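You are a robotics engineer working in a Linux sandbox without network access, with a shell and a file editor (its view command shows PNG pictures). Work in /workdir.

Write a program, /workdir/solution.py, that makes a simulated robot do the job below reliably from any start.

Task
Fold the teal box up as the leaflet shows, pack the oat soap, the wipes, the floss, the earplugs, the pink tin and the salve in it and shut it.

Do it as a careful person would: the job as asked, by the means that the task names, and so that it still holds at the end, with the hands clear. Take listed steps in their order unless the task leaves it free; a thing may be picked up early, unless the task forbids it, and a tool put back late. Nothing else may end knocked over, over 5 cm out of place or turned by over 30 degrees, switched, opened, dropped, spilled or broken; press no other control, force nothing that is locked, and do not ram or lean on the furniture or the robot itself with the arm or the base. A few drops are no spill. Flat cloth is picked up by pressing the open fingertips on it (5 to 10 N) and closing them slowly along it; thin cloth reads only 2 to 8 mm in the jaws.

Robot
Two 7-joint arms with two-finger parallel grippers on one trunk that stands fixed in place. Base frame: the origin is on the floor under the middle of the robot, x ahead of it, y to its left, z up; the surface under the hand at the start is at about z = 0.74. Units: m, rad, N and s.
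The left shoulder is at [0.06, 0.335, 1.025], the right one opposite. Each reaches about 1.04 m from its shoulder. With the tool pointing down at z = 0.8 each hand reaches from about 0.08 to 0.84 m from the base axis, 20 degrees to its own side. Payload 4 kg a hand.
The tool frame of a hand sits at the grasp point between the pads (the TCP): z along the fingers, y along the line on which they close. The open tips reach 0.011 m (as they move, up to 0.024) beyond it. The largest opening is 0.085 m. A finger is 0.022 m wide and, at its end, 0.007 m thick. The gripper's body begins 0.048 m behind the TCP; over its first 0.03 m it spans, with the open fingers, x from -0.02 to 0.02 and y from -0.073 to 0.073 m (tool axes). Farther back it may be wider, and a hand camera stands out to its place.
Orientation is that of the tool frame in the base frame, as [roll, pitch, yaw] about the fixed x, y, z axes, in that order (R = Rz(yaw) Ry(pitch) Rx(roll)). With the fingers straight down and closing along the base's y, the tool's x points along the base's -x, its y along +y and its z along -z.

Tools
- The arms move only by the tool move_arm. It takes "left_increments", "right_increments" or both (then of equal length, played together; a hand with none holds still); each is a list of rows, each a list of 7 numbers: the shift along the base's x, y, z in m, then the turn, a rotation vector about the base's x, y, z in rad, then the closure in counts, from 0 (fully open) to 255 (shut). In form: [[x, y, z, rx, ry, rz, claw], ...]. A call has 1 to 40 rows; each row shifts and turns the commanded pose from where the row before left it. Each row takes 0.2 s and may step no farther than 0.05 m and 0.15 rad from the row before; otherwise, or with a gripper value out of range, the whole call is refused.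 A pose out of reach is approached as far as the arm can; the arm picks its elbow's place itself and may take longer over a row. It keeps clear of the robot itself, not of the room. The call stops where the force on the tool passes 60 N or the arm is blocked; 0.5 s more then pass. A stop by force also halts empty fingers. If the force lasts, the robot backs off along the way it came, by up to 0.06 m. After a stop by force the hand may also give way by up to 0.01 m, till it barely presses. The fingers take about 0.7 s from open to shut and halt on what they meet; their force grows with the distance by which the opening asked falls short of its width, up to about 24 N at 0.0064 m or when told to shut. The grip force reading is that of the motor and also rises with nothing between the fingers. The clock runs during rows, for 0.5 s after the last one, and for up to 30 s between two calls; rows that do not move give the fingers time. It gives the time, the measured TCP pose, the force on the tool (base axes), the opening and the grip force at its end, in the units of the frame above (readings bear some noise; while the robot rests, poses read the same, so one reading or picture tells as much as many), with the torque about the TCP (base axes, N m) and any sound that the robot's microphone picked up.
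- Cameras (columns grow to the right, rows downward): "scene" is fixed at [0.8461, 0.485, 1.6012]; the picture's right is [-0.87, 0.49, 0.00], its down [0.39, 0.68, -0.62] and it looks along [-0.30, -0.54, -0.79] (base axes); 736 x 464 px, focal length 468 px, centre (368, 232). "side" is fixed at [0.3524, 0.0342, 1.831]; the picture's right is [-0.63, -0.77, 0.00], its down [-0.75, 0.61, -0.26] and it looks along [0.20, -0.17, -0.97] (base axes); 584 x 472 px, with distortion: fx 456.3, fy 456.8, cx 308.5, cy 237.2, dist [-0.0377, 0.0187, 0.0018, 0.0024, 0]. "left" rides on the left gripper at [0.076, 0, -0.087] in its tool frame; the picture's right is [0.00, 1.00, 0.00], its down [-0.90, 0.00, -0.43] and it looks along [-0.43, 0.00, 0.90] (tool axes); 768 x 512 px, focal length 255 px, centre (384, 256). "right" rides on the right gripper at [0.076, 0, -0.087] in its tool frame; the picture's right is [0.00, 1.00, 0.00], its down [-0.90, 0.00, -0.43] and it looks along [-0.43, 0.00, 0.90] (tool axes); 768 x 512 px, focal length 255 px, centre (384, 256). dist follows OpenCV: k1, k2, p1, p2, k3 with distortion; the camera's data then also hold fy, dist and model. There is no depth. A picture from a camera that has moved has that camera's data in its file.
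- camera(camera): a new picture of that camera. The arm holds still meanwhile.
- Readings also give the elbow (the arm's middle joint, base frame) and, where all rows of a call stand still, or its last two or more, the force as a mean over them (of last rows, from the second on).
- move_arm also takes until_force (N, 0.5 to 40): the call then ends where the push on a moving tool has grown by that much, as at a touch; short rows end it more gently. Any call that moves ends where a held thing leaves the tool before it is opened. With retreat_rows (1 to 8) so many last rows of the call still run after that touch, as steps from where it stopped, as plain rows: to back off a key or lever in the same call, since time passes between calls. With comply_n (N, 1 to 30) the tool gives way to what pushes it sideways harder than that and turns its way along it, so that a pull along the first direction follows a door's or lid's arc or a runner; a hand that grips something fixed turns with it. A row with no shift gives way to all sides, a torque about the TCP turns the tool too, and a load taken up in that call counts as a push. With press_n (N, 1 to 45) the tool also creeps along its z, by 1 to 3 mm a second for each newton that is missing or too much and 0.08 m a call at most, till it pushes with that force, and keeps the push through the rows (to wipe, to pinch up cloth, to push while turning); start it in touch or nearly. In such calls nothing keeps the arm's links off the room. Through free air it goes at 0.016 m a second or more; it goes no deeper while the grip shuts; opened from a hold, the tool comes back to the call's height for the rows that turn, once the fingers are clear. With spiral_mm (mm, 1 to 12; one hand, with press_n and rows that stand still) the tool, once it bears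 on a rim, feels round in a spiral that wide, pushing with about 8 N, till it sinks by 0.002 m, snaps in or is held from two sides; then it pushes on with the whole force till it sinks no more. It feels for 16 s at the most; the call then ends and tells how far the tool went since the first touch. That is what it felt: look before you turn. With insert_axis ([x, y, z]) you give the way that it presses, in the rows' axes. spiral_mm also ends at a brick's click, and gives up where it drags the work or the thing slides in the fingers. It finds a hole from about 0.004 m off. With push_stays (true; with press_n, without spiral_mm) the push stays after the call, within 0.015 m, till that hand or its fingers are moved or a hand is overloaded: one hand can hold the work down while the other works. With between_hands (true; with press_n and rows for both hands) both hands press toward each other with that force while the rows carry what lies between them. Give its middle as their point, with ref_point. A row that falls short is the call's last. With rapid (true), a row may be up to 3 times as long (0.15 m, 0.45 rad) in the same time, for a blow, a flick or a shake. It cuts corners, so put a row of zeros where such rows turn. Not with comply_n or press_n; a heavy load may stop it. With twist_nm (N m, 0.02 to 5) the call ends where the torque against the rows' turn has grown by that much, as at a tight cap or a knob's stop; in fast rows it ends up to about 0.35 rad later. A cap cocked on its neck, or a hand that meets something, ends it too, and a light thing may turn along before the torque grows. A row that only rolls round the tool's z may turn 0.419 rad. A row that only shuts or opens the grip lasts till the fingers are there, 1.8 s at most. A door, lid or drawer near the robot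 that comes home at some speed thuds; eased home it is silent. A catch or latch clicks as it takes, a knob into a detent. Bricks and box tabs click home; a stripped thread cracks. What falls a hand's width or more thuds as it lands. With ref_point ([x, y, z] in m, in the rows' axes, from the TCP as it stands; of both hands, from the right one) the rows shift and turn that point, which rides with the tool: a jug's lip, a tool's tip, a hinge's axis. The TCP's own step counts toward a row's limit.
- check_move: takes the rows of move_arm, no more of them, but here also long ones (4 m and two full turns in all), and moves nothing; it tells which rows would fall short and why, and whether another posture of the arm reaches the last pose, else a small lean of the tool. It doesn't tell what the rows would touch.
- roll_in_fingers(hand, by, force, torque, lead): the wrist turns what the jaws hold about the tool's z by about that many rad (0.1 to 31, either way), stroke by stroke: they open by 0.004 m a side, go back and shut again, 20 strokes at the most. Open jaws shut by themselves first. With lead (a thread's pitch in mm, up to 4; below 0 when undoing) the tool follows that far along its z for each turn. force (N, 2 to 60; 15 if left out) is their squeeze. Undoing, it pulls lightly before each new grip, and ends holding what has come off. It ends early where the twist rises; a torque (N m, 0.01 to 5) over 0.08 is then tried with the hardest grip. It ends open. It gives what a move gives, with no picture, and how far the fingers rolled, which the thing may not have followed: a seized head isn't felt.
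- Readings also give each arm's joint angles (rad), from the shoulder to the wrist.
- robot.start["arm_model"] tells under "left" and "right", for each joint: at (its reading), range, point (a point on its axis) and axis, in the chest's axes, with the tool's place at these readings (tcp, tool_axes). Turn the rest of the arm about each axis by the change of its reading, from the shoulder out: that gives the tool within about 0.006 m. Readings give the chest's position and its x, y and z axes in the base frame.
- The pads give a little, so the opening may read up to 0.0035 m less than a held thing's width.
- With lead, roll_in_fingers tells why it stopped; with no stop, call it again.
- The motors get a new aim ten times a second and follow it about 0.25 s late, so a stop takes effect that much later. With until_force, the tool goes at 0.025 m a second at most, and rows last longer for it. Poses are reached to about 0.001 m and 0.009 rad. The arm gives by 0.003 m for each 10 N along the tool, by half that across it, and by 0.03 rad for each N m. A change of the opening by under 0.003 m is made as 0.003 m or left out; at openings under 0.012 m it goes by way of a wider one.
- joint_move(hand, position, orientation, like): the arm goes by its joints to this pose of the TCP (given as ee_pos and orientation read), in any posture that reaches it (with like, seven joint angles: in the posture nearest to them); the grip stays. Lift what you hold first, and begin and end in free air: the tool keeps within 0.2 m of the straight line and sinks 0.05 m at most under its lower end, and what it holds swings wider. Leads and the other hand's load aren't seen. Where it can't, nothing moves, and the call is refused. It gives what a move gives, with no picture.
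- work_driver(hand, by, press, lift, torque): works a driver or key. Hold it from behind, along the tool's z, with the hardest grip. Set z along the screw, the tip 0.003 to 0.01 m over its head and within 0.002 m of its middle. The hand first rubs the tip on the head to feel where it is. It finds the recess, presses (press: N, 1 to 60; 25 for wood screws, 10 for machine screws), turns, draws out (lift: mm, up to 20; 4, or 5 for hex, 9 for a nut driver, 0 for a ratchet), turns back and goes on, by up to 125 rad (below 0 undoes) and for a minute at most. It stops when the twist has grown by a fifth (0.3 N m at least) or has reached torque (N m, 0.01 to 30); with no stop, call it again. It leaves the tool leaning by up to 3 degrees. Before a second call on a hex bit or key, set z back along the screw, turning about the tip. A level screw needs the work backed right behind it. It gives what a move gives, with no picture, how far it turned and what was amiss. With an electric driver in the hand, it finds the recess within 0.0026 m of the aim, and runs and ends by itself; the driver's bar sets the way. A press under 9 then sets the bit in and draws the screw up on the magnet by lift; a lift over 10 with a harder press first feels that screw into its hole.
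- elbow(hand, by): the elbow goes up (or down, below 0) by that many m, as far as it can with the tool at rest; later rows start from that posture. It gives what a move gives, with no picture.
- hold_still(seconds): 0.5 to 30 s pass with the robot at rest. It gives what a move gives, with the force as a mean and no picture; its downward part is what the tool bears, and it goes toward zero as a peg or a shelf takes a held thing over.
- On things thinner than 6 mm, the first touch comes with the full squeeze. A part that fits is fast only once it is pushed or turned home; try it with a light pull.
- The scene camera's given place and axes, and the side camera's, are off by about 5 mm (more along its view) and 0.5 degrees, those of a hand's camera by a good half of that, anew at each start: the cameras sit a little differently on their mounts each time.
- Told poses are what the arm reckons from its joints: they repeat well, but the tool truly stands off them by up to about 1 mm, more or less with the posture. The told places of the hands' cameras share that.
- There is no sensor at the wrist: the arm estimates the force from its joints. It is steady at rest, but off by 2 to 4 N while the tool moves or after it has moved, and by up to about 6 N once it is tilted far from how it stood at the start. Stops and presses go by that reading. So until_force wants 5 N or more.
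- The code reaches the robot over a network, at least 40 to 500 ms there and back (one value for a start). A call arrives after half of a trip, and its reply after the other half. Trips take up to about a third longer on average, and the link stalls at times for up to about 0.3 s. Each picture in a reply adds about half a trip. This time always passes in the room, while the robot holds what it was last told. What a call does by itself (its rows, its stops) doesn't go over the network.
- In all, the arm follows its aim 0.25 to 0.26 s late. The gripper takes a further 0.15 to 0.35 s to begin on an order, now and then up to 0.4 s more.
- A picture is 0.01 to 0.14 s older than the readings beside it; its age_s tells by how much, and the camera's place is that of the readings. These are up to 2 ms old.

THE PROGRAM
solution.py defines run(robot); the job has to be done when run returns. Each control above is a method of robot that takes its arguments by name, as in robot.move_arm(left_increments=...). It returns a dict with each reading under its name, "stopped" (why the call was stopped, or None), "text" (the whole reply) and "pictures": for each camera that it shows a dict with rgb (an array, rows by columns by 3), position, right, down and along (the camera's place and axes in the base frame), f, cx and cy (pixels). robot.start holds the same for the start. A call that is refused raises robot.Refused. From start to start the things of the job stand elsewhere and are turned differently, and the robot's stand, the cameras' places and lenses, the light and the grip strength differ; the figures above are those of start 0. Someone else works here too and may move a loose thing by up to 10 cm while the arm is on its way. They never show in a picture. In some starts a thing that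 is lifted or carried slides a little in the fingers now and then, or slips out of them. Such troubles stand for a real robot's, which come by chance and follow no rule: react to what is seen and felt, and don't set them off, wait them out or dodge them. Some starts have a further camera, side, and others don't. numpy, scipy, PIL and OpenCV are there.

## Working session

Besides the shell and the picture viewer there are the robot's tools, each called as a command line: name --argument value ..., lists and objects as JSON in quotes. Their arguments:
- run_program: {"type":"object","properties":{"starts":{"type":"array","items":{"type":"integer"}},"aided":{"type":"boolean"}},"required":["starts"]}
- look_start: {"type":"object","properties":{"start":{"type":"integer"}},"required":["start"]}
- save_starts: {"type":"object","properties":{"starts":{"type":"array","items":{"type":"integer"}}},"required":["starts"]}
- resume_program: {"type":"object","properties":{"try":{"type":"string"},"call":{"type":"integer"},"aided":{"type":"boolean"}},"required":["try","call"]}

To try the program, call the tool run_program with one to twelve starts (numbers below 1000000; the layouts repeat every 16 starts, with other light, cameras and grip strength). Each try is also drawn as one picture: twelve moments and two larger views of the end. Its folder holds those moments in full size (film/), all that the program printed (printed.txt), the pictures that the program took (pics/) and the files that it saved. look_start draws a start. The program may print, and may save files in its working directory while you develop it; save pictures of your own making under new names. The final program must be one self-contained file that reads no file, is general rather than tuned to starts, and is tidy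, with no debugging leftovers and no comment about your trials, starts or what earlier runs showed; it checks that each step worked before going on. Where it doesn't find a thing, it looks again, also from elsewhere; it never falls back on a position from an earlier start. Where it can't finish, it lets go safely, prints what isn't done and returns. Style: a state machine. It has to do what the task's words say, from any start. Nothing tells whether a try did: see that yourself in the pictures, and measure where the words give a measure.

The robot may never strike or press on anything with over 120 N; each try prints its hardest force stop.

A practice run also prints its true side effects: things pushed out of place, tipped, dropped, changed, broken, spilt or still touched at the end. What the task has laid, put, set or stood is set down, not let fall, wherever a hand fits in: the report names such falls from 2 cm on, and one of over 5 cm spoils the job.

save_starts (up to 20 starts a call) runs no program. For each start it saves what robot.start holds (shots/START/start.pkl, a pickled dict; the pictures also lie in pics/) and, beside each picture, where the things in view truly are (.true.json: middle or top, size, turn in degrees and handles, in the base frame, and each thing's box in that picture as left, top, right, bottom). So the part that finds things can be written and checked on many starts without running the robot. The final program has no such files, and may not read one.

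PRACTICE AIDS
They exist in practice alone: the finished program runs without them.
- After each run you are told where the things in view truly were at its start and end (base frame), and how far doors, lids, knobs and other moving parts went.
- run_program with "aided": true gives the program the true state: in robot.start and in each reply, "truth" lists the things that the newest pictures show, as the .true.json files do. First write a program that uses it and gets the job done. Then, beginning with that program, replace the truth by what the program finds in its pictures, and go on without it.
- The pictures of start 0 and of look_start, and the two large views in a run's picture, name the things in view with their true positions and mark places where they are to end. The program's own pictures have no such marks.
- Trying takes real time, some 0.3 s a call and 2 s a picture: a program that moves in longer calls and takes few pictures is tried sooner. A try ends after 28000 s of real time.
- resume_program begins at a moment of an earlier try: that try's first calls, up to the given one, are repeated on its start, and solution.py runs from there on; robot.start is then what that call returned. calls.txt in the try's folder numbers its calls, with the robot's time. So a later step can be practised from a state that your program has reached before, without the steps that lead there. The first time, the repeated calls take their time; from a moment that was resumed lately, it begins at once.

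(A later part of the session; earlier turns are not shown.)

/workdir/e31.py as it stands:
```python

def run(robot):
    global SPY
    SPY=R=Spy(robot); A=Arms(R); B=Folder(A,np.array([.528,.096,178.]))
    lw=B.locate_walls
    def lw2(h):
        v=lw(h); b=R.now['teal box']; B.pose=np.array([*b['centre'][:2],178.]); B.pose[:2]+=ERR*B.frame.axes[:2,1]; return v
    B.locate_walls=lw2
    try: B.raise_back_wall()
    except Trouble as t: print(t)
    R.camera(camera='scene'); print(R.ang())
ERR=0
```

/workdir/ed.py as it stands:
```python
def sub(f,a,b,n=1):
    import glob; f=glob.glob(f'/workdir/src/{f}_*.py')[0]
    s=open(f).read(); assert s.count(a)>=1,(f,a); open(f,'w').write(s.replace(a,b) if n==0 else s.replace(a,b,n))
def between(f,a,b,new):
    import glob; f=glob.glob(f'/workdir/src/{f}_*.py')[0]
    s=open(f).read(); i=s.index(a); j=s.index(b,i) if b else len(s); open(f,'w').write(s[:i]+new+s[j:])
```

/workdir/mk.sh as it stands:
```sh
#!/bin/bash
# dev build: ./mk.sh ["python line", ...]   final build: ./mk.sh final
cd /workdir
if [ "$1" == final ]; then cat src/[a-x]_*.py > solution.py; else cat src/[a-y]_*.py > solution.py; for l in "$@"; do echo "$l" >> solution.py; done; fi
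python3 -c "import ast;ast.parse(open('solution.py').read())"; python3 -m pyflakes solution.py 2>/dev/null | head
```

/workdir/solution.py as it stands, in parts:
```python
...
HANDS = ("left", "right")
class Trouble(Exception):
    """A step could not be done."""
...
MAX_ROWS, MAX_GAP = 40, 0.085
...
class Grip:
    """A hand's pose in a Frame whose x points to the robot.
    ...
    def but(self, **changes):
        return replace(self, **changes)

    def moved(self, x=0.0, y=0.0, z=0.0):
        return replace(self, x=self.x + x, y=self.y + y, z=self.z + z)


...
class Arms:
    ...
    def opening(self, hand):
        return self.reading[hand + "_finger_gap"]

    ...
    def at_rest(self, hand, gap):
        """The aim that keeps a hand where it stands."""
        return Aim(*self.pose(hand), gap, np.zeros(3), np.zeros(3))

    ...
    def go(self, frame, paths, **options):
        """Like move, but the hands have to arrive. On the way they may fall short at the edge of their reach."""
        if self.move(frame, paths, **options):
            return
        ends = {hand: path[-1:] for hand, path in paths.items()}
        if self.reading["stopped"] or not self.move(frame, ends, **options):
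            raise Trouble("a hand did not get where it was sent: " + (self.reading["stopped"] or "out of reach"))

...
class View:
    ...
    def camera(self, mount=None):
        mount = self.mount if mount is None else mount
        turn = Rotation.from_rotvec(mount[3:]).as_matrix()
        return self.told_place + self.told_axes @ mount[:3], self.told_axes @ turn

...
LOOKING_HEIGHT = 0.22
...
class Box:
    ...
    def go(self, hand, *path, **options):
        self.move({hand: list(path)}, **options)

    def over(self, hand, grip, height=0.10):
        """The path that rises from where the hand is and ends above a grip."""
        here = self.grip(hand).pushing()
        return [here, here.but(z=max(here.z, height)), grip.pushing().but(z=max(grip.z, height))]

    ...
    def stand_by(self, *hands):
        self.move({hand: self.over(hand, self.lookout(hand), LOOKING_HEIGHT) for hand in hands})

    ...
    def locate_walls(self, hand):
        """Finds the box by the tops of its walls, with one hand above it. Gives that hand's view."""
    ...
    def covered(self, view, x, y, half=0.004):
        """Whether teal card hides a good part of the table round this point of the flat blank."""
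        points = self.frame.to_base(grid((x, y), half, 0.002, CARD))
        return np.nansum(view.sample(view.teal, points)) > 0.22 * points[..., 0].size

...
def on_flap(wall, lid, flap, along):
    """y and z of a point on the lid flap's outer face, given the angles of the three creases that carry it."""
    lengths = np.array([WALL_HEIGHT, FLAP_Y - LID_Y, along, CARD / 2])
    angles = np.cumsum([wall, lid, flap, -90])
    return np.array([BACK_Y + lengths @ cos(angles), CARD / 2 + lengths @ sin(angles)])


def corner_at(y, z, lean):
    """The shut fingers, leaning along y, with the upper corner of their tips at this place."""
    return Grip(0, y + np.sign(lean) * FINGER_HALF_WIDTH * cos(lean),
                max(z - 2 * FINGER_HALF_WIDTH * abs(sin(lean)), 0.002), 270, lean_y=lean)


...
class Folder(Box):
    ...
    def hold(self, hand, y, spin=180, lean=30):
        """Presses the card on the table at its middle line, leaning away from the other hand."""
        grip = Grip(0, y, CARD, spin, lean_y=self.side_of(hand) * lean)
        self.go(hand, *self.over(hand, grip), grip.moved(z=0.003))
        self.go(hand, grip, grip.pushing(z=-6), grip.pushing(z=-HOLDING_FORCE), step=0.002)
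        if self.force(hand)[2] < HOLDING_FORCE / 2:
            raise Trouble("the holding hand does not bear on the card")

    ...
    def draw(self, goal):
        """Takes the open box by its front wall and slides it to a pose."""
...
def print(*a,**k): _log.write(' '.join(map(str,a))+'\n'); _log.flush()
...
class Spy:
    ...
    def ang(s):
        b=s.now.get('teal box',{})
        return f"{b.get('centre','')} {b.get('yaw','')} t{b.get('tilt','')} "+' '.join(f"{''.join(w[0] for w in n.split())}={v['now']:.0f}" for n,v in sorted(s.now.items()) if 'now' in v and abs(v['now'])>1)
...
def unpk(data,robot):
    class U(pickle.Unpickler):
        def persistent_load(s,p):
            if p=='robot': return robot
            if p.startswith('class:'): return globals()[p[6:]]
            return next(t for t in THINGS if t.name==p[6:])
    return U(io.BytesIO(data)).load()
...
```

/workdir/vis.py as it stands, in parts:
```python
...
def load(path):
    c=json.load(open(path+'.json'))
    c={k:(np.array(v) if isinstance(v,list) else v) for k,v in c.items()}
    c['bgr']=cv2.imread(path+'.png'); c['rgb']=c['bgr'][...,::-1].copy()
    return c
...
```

resume_program --try "062_start203" --call 213 --aided true

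```text
start 203: the program ran to its end; ended at 458 s after 14 calls; force stops 0; side effects: none; picture: runs/073_start203/film.png
truly, at the start (base frame, m): teal box middle [0.553, 0.138, 0.741], turned 169.0 degrees; oat soap middle [0.578, 0.385, 0.75], turned -61.0 degrees; teal box inside top [0.553, 0.137, 0.743], turned 169.0 degrees; wipes middle [0.684, 0.425, 0.749], turned 105.0 degrees; floss middle [0.486, 0.482, 0.748], turned 98.0 degrees; earplugs middle [0.718, -0.149, 0.75], turned -82.0 degrees; pink tin middle [0.72, -0.291, 0.749], turned 131.0 degrees; salve middle [0.712, -0.382, 0.749], turned -178.0 degrees; teal box lid middle [0.514, -0.059, 0.741], turned to 0.0 degrees (shut 90.0, open 0.0); teal box lid flap middle [0.496, -0.151, 0.741], turned to 0.0 degrees (shut 90.0, open 0.0); teal box left lid wing middle [0.619, -0.083, 0.741], turned to 0.0 degrees (shut 90.0, open 0.0); teal box right lid wing middle [0.409, -0.041, 0.741], turned to 0.0 degrees (shut 90.0, open 0.0); teal box back wall middle [0.533, 0.037, 0.741], turned to -0.0 degrees (shut 90.0, open 0.0); teal box left back ear middle [0.649, 0.015, 0.741], turned to 0.0 degrees (shut 90.0, open 0.0); teal box right front ear middle [0.457, 0.262, 0.741], turned to -0.0 degrees (shut 90.0, open 0.0); teal box front wall middle [0.573, 0.24, 0.741], turned to -0.0 degrees (shut 90.0, open 0.0)
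truly, at the end (base frame, m): teal box middle [0.527, 0.096, 0.741], turned 178.0 degrees; oat soap middle [0.582, 0.408, 0.75], turned -62.0 degrees; teal box inside top [0.527, 0.094, 0.743], turned 178.0 degrees; wipes middle [0.684, 0.425, 0.749], turned 105.0 degrees; floss middle [0.486, 0.482, 0.748], turned 98.0 degrees; earplugs middle [0.625, -0.285, 0.75], turned -81.0 degrees; pink tin middle [0.72, -0.291, 0.749], turned 131.0 degrees; salve middle [0.712, -0.382, 0.749], turned -178.0 degrees; teal box lid flap middle [0.516, -0.174, 0.822], turned to 51.4 degrees (shut 90.0, open 0.0); teal box wall top middle [0.531, 0.169, 0.794], turned to 92.0 degrees (shut 90.0, open 0.0); teal box right lid wing middle [0.432, -0.092, 0.796], turned to 88.3 degrees (shut 90.0, open 0.0); teal box right side middle [0.436, 0.1, 0.768], turned to 89.4 degrees (shut 90.0, open 0.0); teal box right front ear middle [0.468, 0.172, 0.768], turned to 89.6 degrees (shut 90.0, open 0.0); teal box right back ear middle [0.462, 0.025, 0.768], turned to 89.0 degrees (shut 90.0, open 0.0); teal box lid middle [0.519, -0.1, 0.776], turned to 9.3 degrees (shut 90.0, open 0.0); teal box inner wall middle [0.53, 0.165, 0.768], turned to 87.3 degrees (shut 90.0, open 0.0)
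truly, parts that move: teal box lid turns from 90 (shut) to 0 (open) degrees: 0 at the start, 0 to 9.3 on the way, 9.3 at the end; teal box lid flap turns from 90 (shut) to 0 (open) degrees: 0 at the start, 0 to 51.5 on the way, 51.4 at the end; teal box left lid wing turns from 90 (shut) to 0 (open) degrees: 0 at the start, 0 to 88.5 on the way, 88.5 at the end; teal box right lid wing turns from 90 (shut) to 0 (open) degrees: 0 at the start, 0 to 88.3 on the way, 88.3 at the end; teal box back wall turns from 90 (shut) to 0 (open) degrees: -0 at the start, -0 to 5.2 on the way, 5.2 at the end; teal box left back ear turns from 90 (shut) to 0 (open) degrees: 0 at the start, 0 to 89 on the way, 88.9 at the end; teal box right front ear turns from 90 (shut) to 0 (open) degrees: -0 at the start, -0 to 89.6 on the way, 89.6 at the end; teal box front wall turns from 90 (shut) to 0 (open) degrees: -0 at the start, -0 to 89.5 on the way, 89.5 at the end
```

```bash
cd /workdir; cat runs/073*/log.txt | cut -c1-200 | tail -8
```

```text
  7 raise_back_wall:14 r e[ 0 -1  0] F[ 1 -2  0] g85 [0.528, 0.096, 0.741] 178.0 t0 bw=5 fw=90 iw=87 lbe=89 ls=89 l=8 rbe=89 wt=92
  8 raise_back_wall:16 r e[1 0 0] F[-1 -1  0] g0 [0.528, 0.096, 0.741] 178.0 t0 fw=90 iw=87 lbe=89 ls=89 lf=52 rbe=89 rs=89 wt=92
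  9 raise_back_wall:17 r e[ 1 -1 -1] F[ 0 -2  0] g0 [0.528, 0.096, 0.741] 178.0 t0 fw=90 iw=87 lbe=89 lfe=90 ls=89 rbe=89 rs=89 wt=92
  10 raise_back_wall:18 r e[1 0 0] F[ 0 -2 -1] g0 [0.528, 0.096, 0.741] 178.0 t0 fw=90 iw=87 lbe=89 lfe=90 ls=89 rbe=89 rs=89 wt=92
  12 locate_walls:4 l e[0 0 0] F[ 3 -2 -2] g85 [0.527, 0.096, 0.741] 178.0 t0 iw=87 l=9 lf=51 rbe=89 rfe=90 rlw=88 rs=89 wt=92
  # fit 1 z [  0.5246   0.0946 177.341 ] 1.0 err [2.4 1.5] -0.7
  # covered 0 0.385 1.0 
[0.527, 0.096, 0.741] 178.0 t0 iw=87 l=9 lf=51 rbe=89 rfe=90 rlw=88 rs=89 wt=92
```

```bash
cd /workdir; python3 - <<'E'
from ed import *
between('f',"    def raise_back_wall(self):","    def draw(self, goal):",'''    def push_back_wall_up(self, bend):
        """Pushes on the lid's flap till the back wall stands, allowing for the lid's crease to give by bend degrees."""
        def pushing(wall):
            lid = np.interp(wall, (0, 25, 50, 70), (0, bend, bend, bend - 9))
            along = np.interp(wall, (0, 40), (0.012, 0.021))
            return corner_at(*on_flap(wall, lid, 56, along), np.interp(wall, (20, 70), (30, 15)))

        outside = pushing(0).moved(y=0.03)
        self.go(self.back, *self.over(self.back, outside, LOOKING_HEIGHT), outside.moved(z=0.03), outside)
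        self.go(self.back, *[pushing(wall) for wall in (0, 3, 6, 10, 15, 20, 26, 33, 40, 48, 56, 64, 72, 80, 86, 92)])
        self.go(self.back, *[pushing(wall) for wall in (75, 60, 45, 35, 25)], pushing(25).moved(y=0.04))

    def raise_back_wall(self):
        """Sets the back wall's crease. The lid then leans back, off the table.

        The back ears are pushed in first, as the wall jams under ears that stand out over it.
        """
        self.stand_by(self.back)
        self.locate_walls(self.front)
        for bend in (20, 38):
            self.hold(self.front, 0.01, spin=270, lean=20)
            behind_ears = Grip(0, 0.108, 0.02, 270, lean_y=30, gap=MAX_GAP)
            self.go(self.back, *self.over(self.back, behind_ears, 0.12), behind_ears)
            self.go(self.back, behind_ears.but(y=0.062), behind_ears.but(y=0.062), behind_ears, step=0.02)
            self.push_back_wall_up(bend)
            self.stand_by(*HANDS)
            if self.covered(self.locate_walls(self.front), 0, 0.425):  # a raised lid hides the table far behind it
                return
        raise Trouble("the back wall does not stay up")

''')
E
(cat src/[a-y]_*.py e31.py | sed 's/for bend in (20, 38)/for bend in (38,)/'; echo ERR=0) > solution.py
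```

```text
(no output)
```

resume_program --try "062_start203" --call 213 --aided true

```text
start 203: the program ran to its end; ended at 458 s after 14 calls; force stops 0; side effects: none; picture: runs/074_start203/film.png
truly, at the start (base frame, m): teal box middle [0.553, 0.138, 0.741], turned 169.0 degrees; oat soap middle [0.578, 0.385, 0.75], turned -61.0 degrees; teal box inside top [0.553, 0.137, 0.743], turned 169.0 degrees; wipes middle [0.684, 0.425, 0.749], turned 105.0 degrees; floss middle [0.486, 0.482, 0.748], turned 98.0 degrees; earplugs middle [0.718, -0.149, 0.75], turned -82.0 degrees; pink tin middle [0.72, -0.291, 0.749], turned 131.0 degrees; salve middle [0.712, -0.382, 0.749], turned -178.0 degrees; teal box lid middle [0.514, -0.059, 0.741], turned to 0.0 degrees (shut 90.0, open 0.0); teal box lid flap middle [0.496, -0.151, 0.741], turned to 0.0 degrees (shut 90.0, open 0.0); teal box left lid wing middle [0.619, -0.083, 0.741], turned to 0.0 degrees (shut 90.0, open 0.0); teal box right lid wing middle [0.409, -0.041, 0.741], turned to 0.0 degrees (shut 90.0, open 0.0); teal box back wall middle [0.533, 0.037, 0.741], turned to -0.0 degrees (shut 90.0, open 0.0); teal box left back ear middle [0.649, 0.015, 0.741], turned to 0.0 degrees (shut 90.0, open 0.0); teal box right front ear middle [0.457, 0.262, 0.741], turned to -0.0 degrees (shut 90.0, open 0.0); teal box front wall middle [0.573, 0.24, 0.741], turned to -0.0 degrees (shut 90.0, open 0.0)
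truly, at the end (base frame, m): teal box middle [0.527, 0.096, 0.741], turned 178.0 degrees; oat soap middle [0.582, 0.408, 0.75], turned -62.0 degrees; teal box inside top [0.527, 0.094, 0.743], turned 178.0 degrees; wipes middle [0.684, 0.425, 0.749], turned 105.0 degrees; floss middle [0.486, 0.482, 0.748], turned 98.0 degrees; earplugs middle [0.625, -0.285, 0.75], turned -81.0 degrees; pink tin middle [0.72, -0.291, 0.749], turned 131.0 degrees; salve middle [0.712, -0.382, 0.749], turned -178.0 degrees; teal box lid flap middle [0.518, -0.123, 0.892], turned to 51.8 degrees (shut 90.0, open 0.0); teal box right lid wing middle [0.433, -0.061, 0.834], turned to 88.3 degrees (shut 90.0, open 0.0); teal box lid middle [0.52, -0.077, 0.818], turned to 18.5 degrees (shut 90.0, open 0.0); teal box wall top middle [0.53, 0.169, 0.794], turned to 92.0 degrees (shut 90.0, open 0.0); teal box left lid wing middle [0.608, -0.068, 0.834], turned to 88.5 degrees (shut 90.0, open 0.0); teal box right side middle [0.436, 0.1, 0.768], turned to 89.4 degrees (shut 90.0, open 0.0); teal box right front ear middle [0.468, 0.172, 0.768], turned to 89.6 degrees (shut 90.0, open 0.0); teal box right back ear middle [0.462, 0.025, 0.768], turned to 89.0 degrees (shut 90.0, open 0.0)
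truly, parts that move: teal box lid turns from 90 (shut) to 0 (open) degrees: 0 at the start, 0 to 18.5 on the way, 18.5 at the end; teal box lid flap turns from 90 (shut) to 0 (open) degrees: 0 at the start, 0 to 51.8 on the way, 51.8 at the end; teal box left lid wing turns from 90 (shut) to 0 (open) degrees: 0 at the start, 0 to 88.5 on the way, 88.5 at the end; teal box right lid wing turns from 90 (shut) to 0 (open) degrees: 0 at the start, 0 to 88.3 on the way, 88.3 at the end; teal box back wall turns from 90 (shut) to 0 (open) degrees: -0 at the start, -0 to 75.2 on the way, 75.2 at the end; teal box left back ear turns from 90 (shut) to 0 (open) degrees: 0 at the start, 0 to 89 on the way, 88.9 at the end; teal box right front ear turns from 90 (shut) to 0 (open) degrees: -0 at the start, -0 to 89.6 on the way, 89.6 at the end; teal box front wall turns from 90 (shut) to 0 (open) degrees: -0 at the start, -0 to 89.5 on the way, 89.5 at the end
```

```bash
cd /workdir; cat runs/074*/log.txt | cut -c1-200 | tail -8
```

```text
  7 raise_back_wall:11 r e[ 1 -1  0] F[ 0 -1 -1] g85 [0.528, 0.096, 0.741] 178.0 t0 bw=5 fw=90 iw=87 lbe=89 ls=89 l=8 rbe=89 wt=92
  8 push_back_wall_up:8 r e[ 2 -1 -1] F[ 1 -2 -1] g0 [0.528, 0.096, 0.741] 178.0 t0 fw=90 iw=87 lbe=89 ls=89 lf=52 rbe=89 rs=89 wt=92
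  9 push_back_wall_up:9 r e[0 2 5] F[1 6 8] g0 [0.528, 0.096, 0.741] 178.0 t0 bw=75 fw=90 iw=87 lfe=90 ls=89 lf=41 rs=89 wt=92
  10 push_back_wall_up:10 r e[ 1 -1  1] F[0 0 0] g0 [0.528, 0.096, 0.741] 178.0 t0 fw=90 iw=87 lbe=89 ls=89 lf=52 rbe=89 rs=89 wt=92
  12 locate_walls:4 l e[0 0 0] F[ 2 -1 -4] g85 [0.527, 0.096, 0.741] 178.0 t0 llw=88 l=18 lf=52 rbe=89 rfe=90 rlw=88 rs=89 wt=92
  # fit 1 z [  0.5244   0.0946 177.3995] 1.0 err [2.6 1.5] -0.6
  # covered 0 0.425 1.0 
[0.527, 0.096, 0.741] 178.0 t0 llw=88 l=18 lf=52 rbe=89 rfe=90 rlw=88 rs=89 wt=92
```

```bash
cd /workdir; python3 - <<'E'
from ed import *
between('f',"    def push_back_wall_up(self, bend):","        def pushing(wall):",'''    def push_back_wall_up(self, angle, bend):
        """Pushes on the lid's flap till the back wall is at an angle, with room for the lid's crease to bend too."""
''')
sub('f',"""        self.go(self.back, *[pushing(wall) for wall in (0, 3, 6, 10, 15, 20, 26, 33, 40, 48, 56, 64, 72, 80, 86, 92)])
        self.go(self.back, *[pushing(wall) for wall in (75, 60, 45, 35, 25)], pushing(25).moved(y=0.04))
""","""        self.go(self.back, *map(pushing, (0, 3, 6, 10, 15, 20, 26, 33, *np.linspace(40, angle, 8))))
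        self.go(self.back, *map(pushing, (75, 60, 45, 35, 25)), pushing(25).moved(y=0.04))
""")
sub('f',"for bend in (20, 38):","for angle, bend in ((92, 20), (80, 38)):  # a lid whose crease gave way once bends farther the next time")
sub('f',"self.push_back_wall_up(bend)","self.push_back_wall_up(angle, bend)")
E
cat > e32.py <<'E'

def run(robot):
    global SPY
    SPY=R=Spy(robot)
    with open('/workdir/runs/063_start203/states.pkl','rb') as h:
        while True:
            rec=pickle.load(h)
            if rec[2]=='back_wall': break
    job=unpk(rec[3],R); A=job.arms; A.reading=R.start; A.aim={hand: A.at_rest(hand, min(A.opening(hand), MAX_GAP)) for hand in HANDS}
    job.state=job.back_wall
    try: job.run()
    except Stop: pass
    R.camera(camera='scene'); print('END',R.n,round(R.last['clock']),R.ang())
E
cat src/[a-y]_*.py e32.py > solution.py
```

```text
(no output)
```

resume_program --try "062_start203" --call 213 --aided true

```text
start 203: the program ran to its end; ended at 693 s after 140 calls; force stops 0; side effects: none; picture: runs/075_start203/film.png
truly, at the start (base frame, m): teal box middle [0.553, 0.138, 0.741], turned 169.0 degrees; oat soap middle [0.578, 0.385, 0.75], turned -61.0 degrees; teal box inside top [0.553, 0.137, 0.743], turned 169.0 degrees; wipes middle [0.684, 0.425, 0.749], turned 105.0 degrees; floss middle [0.486, 0.482, 0.748], turned 98.0 degrees; earplugs middle [0.718, -0.149, 0.75], turned -82.0 degrees; pink tin middle [0.72, -0.291, 0.749], turned 131.0 degrees; salve middle [0.712, -0.382, 0.749], turned -178.0 degrees; teal box lid middle [0.514, -0.059, 0.741], turned to 0.0 degrees (shut 90.0, open 0.0); teal box lid flap middle [0.496, -0.151, 0.741], turned to 0.0 degrees (shut 90.0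, open 0.0); teal box left lid wing middle [0.619, -0.083, 0.741], turned to 0.0 degrees (shut 90.0, open 0.0); teal box right lid wing middle [0.409, -0.041, 0.741], turned to 0.0 degrees (shut 90.0, open 0.0); teal box back wall middle [0.533, 0.037, 0.741], turned to -0.0 degrees (shut 90.0, open 0.0); teal box left back ear middle [0.649, 0.015, 0.741], turned to 0.0 degrees (shut 90.0, open 0.0); teal box right front ear middle [0.457, 0.262, 0.741], turned to -0.0 degrees (shut 90.0, open 0.0); teal box front wall middle [0.573, 0.24, 0.741], turned to -0.0 degrees (shut 90.0, open 0.0)
truly, at the end (base frame, m): teal box middle [0.527, 0.099, 0.741], turned 178.0 degrees; oat soap middle [0.483, 0.125, 0.753], turned -3.0 degrees; teal box inside top [0.527, 0.097, 0.743], turned 178.0 degrees; wipes middle [0.526, 0.067, 0.752], turned 177.0 degrees; floss middle [0.473, 0.072, 0.751], turned 178.0 degrees; earplugs middle [0.541, 0.119, 0.753], turned -2.0 degrees; pink tin middle [0.581, 0.061, 0.752], turned 134.0 degrees; salve middle [0.586, 0.117, 0.752], turned -177.0 degrees; teal box wall top middle [0.529, 0.172, 0.795], turned to 90.2 degrees (shut 90.0, open 0.0); teal box front wall middle [0.529, 0.176, 0.768], turned to 89.5 degrees (shut 90.0, open 0.0); teal box inner wall middle [0.529, 0.169, 0.768], turned to 89.1 degrees (shut 90.0, open 0.0); teal box lid flap middle [0.529, 0.164, 0.77], turned to 86.4 degrees (shut 90.0, open 0.0); teal box back wall middle [0.524, 0.021, 0.768], turned to 87.7 degrees (shut 90.0, open 0.0); teal box right back ear middle [0.462, 0.028, 0.768], turned to 89.5 degrees (shut 90.0, open 0.0); teal box lid middle [0.526, 0.092, 0.793], turned to 93.3 degrees (shut 90.0, open 0.0); teal box left back ear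 middle [0.586, 0.023, 0.768], turned to 89.5 degrees (shut 90.0, open 0.0)
truly, parts that move: teal box lid turns from 90 (shut) to 0 (open) degrees: 0 at the start, 0 to 93.3 on the way, 93.3 at the end; teal box lid flap turns from 90 (shut) to 0 (open) degrees: 0 at the start, 0 to 102.2 on the way, 86.4 at the end; teal box left lid wing turns from 90 (shut) to 0 (open) degrees: 0 at the start, 0 to 88.5 on the way, 88.1 at the end; teal box right lid wing turns from 90 (shut) to 0 (open) degrees: 0 at the start, 0 to 88.3 on the way, 88.1 at the end; teal box back wall turns from 90 (shut) to 0 (open) degrees: -0 at the start, -0 to 90.5 on the way, 87.7 at the end; teal box left back ear turns from 90 (shut) to 0 (open) degrees: 0 at the start, 0 to 89.7 on the way, 89.5 at the end; teal box right front ear turns from 90 (shut) to 0 (open) degrees: -0 at the start, -0 to 89.6 on the way, 89.6 at the end; teal box front wall turns from 90 (shut) to 0 (open) degrees: -0 at the start, -0 to 90.5 on the way, 89.5 at the end
```

```bash
cd /workdir; grep -v "# see\|# way\|# plan\|pick:\|carry:\|pack:\|look_f\|set_down\|hold:\|locate_walls" runs/075*/log.txt | cut -c1-180 | tail -70
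```

```text
== back_wall call 0 t 421 [0.528, 0.096, 0.741] 178.0 t0 fw=90 iw=87 lf=52 rbe=84 rfe=90 rlw=88 rs=89 wt=92
  # fit 1 z [  0.5288   0.095  177.6665] 1.0 err [-0.8  0.9] -0.3
  6 raise_back_wall:10 r e[0 0 0] F[ 2 -2 -1] g85 [0.528, 0.096, 0.741] 178.0 t0 bw=5 fw=90 iw=87 lbe=84 ls=89 l=8 rbe=84 wt=92
  7 raise_back_wall:11 r e[0 0 0] F[ 1 -2 -2] g85 [0.528, 0.096, 0.741] 178.0 t0 bw=5 fw=90 iw=87 lbe=89 ls=89 l=8 rbe=89 wt=92
  8 push_back_wall_up:8 r e[ 0  0 -1] F[ 1 -2  0] g0 [0.528, 0.096, 0.741] 178.0 t0 fw=90 iw=87 lbe=89 ls=89 lf=52 rbe=89 rs=89 wt=92
  9 push_back_wall_up:9 r e[0 0 0] F[-1 -2  0] g0 [0.528, 0.096, 0.741] 178.0 t0 fw=90 iw=87 lbe=89 lfe=90 ls=89 rbe=89 rs=89 wt=92
  10 push_back_wall_up:10 r e[0 0 0] F[-1 -1  0] g0 [0.528, 0.096, 0.741] 178.0 t0 fw=90 iw=87 lbe=89 lfe=90 ls=89 rbe=89 rs=89 wt=92
  # fit 1 z [  0.5281   0.0953 177.7079] 1.0 err [-1.1  0.7] -0.3
  # covered 0 0.425 0.0 
  16 raise_back_wall:10 r e[0 0 1] F[ 1 -1  1] g85 [0.527, 0.096, 0.741] 178.0 t0 bw=5 fw=90 iw=87 lbe=89 ls=89 l=8 rbe=89 wt=92
  17 raise_back_wall:11 r e[1 0 0] F[ 2 -1  0] g85 [0.527, 0.096, 0.741] 178.0 t0 bw=5 fw=90 iw=87 lbe=89 ls=89 l=8 rbe=89 wt=92
  18 push_back_wall_up:8 r e[0 0 0] F[ 0 -1  1] g0 [0.527, 0.096, 0.741] 178.0 t0 fw=90 iw=87 lbe=89 ls=89 lf=52 rbe=89 rs=89 wt=92
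  19 push_back_wall_up:9 r e[-1  0  1] F[ 1 -1  1] g0 [0.527, 0.096, 0.741] 178.0 t0 bw=50 fw=90 iw=87 lbe=89 ls=89 lf=67 rs=89 wt=92
  20 push_back_wall_up:10 r e[0 0 0] F[ 1 -2  0] g0 [0.527, 0.096, 0.741] 178.0 t0 fw=90 iw=87 lbe=89 ls=89 lf=52 rbe=89 rs=89 wt=92
  # fit 1 z [  0.5279   0.0954 177.7385] 1.0 err [-1.   0.6] -0.3
  # covered 0 0.425 1.0 
== pack call 23 t 493 [0.527, 0.096, 0.741] 178.0 t0 llw=88 l=22 lf=52 rbe=89 rfe=90 rlw=88 rs=89 wt=92
  # fit 1 z [  0.5279   0.0954 177.7104] 1.0 err [-0.9  0.6] -0.3
== pack call 39 t 519 [0.527, 0.096, 0.741] 178.0 t0 fw=90 iw=87 lbe=89 rbe=89 rfe=90 rlw=88 rs=89 wt=92
  # fit 1 z [  0.528    0.0957 177.6771] 1.0 err [-1.   0.3] -0.3
== pack call 55 t 546 [0.527, 0.096, 0.741] 178.0 t0 fw=90 iw=87 lbe=89 rbe=89 rfe=90 rlw=88 rs=89 wt=92
  # fit 1 z [  0.5282   0.0954 177.6579] 1.0 err [-1.3  0.5] -0.3
== pack call 71 t 571 [0.527, 0.096, 0.741] 178.0 t0 fw=90 iw=87 lbe=89 rbe=89 rfe=90 rlw=88 rs=89 wt=92
  # fit 1 z [  0.5277   0.0955 177.7034] 1.0 err [-0.7  0.4] -0.3
== pack call 87 t 597 [0.527, 0.096, 0.741] 178.0 t0 fw=90 iw=87 lbe=89 ls=89 rbe=89 rlw=88 rs=89 wt=92
  # fit 1 z [  0.5278   0.0959 177.7065] 1.0 err [-0.8  0.1] -0.3
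== pack call 103 t 622 [0.527, 0.096, 0.741] 178.0 t0 fw=90 iw=87 lbe=89 ls=89 rbe=89 rlw=88 rs=89 wt=92
  # fit 1 z [  0.5279   0.0959 177.723 ] 1.0 err [-0.9  0.1] -0.3
== pack call 119 t 647 [0.527, 0.096, 0.741] 178.0 t0 fw=90 iw=87 lbe=89 ls=89 rbe=89 rlw=88 rs=89 wt=92
== shut call 119 t 647 [0.527, 0.096, 0.741] 178.0 t0 fw=90 iw=87 lbe=89 ls=89 rbe=89 rlw=88 rs=89 wt=92
  # fit 1 z [  0.5278   0.095  177.6659] 1.0 err [-0.8  1. ] -0.3
  123 lower_lid:7 l e[0 0 0] F[ 1 -1 -1] g0 [0.527, 0.096, 0.741] 178.0 t0 fw=90 iw=87 lbe=89 ls=89 lf=52 rlw=88 rs=89 wt=92
  124 lower_lid:8 l e[ 1  2 -2] F[ 1 -7 18] g0 [0.527, 0.096, 0.741] 178.0 t0 fw=90 iw=88 ls=89 lf=52 rbe=89 rlw=88 rs=89 wt=91
  125 lower_lid:10 r e[0 0 0] F[ 2 -3 -2] g0 [0.527, 0.095, 0.741] 178.0 t0 bw=19 fw=90 iw=88 llw=88 l=22 lf=52 rlw=88 wt=91
  126 lower_lid:12 r e[0 0 1] F[ 2 -2  1] g0 [0.527, 0.095, 0.741] 178.0 t0 bw=69 fw=90 iw=88 llw=88 l=45 lf=51 rlw=88 wt=91
  127 lower_lid:13 r e[0 0 1] F[ 2 -3  2] g0 [0.527, 0.095, 0.741] 178.0 t0 bw=90 fw=90 iw=88 llw=88 l=68 lf=51 rlw=88 wt=91
  128 lower_lid:14 l e[0 0 0] F[ 3  0 -1] g0 [0.527, 0.095, 0.741] 178.0 t0 bw=90 fw=90 iw=88 llw=88 l=69 lf=48 rlw=88 wt=91
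  129 tuck_flap:13 l e[-1  1  0] F[ 3  0 -1] g46 [0.527, 0.095, 0.741] 178.0 t0 bw=90 fw=90 iw=88 llw=88 l=69 lf=48 rlw=88 wt=91
  130 tuck_flap:15 l e[0 0 0] F[ 2  1 -3] g46 [0.527, 0.095, 0.741] 178.0 t0 bw=90 fw=90 iw=88 llw=88 l=68 lf=48 rlw=88 wt=91
  131 tuck_flap:17 r e[ 0  0 -1] F[ 0 -1  0] g0 [0.527, 0.095, 0.741] 178.0 t0 bw=90 fw=90 iw=88 lbe=90 l=67 lf=50 rbe=90 wt=91
  132 tuck_flap:20 l e[-1 -2  1] F[ 3 -5 -2] g29 r e[0 0 0] F[0 4 1] g0 [0.527, 0.096, 0.741] 178.0 t0 bw=88 fw=90 iw=88 lbe=90 l=67 lf=102 rbe=90 wt=91
  133 tuck_flap:21 l e[-1  0  1] F[ 1 -2  4] g32 [0.527, 0.096, 0.741] 177.0 t0 bw=89 fw=90 iw=88 lbe=90 l=80 lf=98 rbe=90 wt=91
  134 tuck_flap:22 l e[0 0 0] F[ 2 -1  0] g30 r e[-1  0  0] F[ 0 -2  0] g0 [0.527, 0.099, 0.741] 178.0 t0 bw=87 fw=90 iw=88 lbe=89 l=85 lf=92 rbe=89 wt=91
  135 tuck_flap:24 l e[ 0  0 -2] F[0 2 4] g30 [0.527, 0.099, 0.741] 178.0 t0 bw=88 fw=90 iw=89 lbe=90 l=93 lf=86 rbe=90 wt=90
  136 tuck_flap:27 l e[0 0 0] F[ 1  0 -2] g30 r e[1 1 0] F[ 1 -2  0] g0 [0.527, 0.099, 0.741] 178.0 t0 bw=88 fw=90 iw=89 llw=88 l=93 lf=86 rlw=88 wt=90
  # covered 0 0.165 0.0 
  # covered 0 -0.165 0.0 
The box is folded, packed and shut.
END 140 693 [0.527, 0.099, 0.741] 178.0 t0 bw=88 fw=90 iw=89 lfe=90 l=93 lf=86 rbe=90 wt=90
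```

```bash
cd /workdir; cat fin.py; python3 fin.py 062; awk 'length>120' src/[a-h]*.py; ./mk.sh final; wc -l solution.py; cp -r src src_076
```

```text
# montage per run: last look into the box before shutting + last film moment
import sys,glob,cv2,numpy as np,os
rows=[]
for d in sorted(sum([glob.glob(f'runs/{a}_*') for a in sys.argv[1:]],[])):
    p=sorted(glob.glob(d+'/pics/*.png'),key=lambda f:int(os.path.basename(f).split('_')[0]))
    a=cv2.resize(cv2.imread(p[-3])[30:250,274:494],(260,260),interpolation=cv2.INTER_CUBIC)
    f=cv2.imread(d+'/film.png'); b=cv2.resize(f[400:600,1000:1240],(312,260),interpolation=cv2.INTER_CUBIC)
    im=np.hstack([a,b]); cv2.putText(im,d[5:],(3,14),0,.5,(0,0,255),2); rows.append(im)
while len(rows)%2: rows.append(rows[0]*0)
cv2.imwrite('v/a.png',np.vstack([np.hstack(rows[i:i+2]) for i in range(0,len(rows),2)]))
1703 solution.py
```

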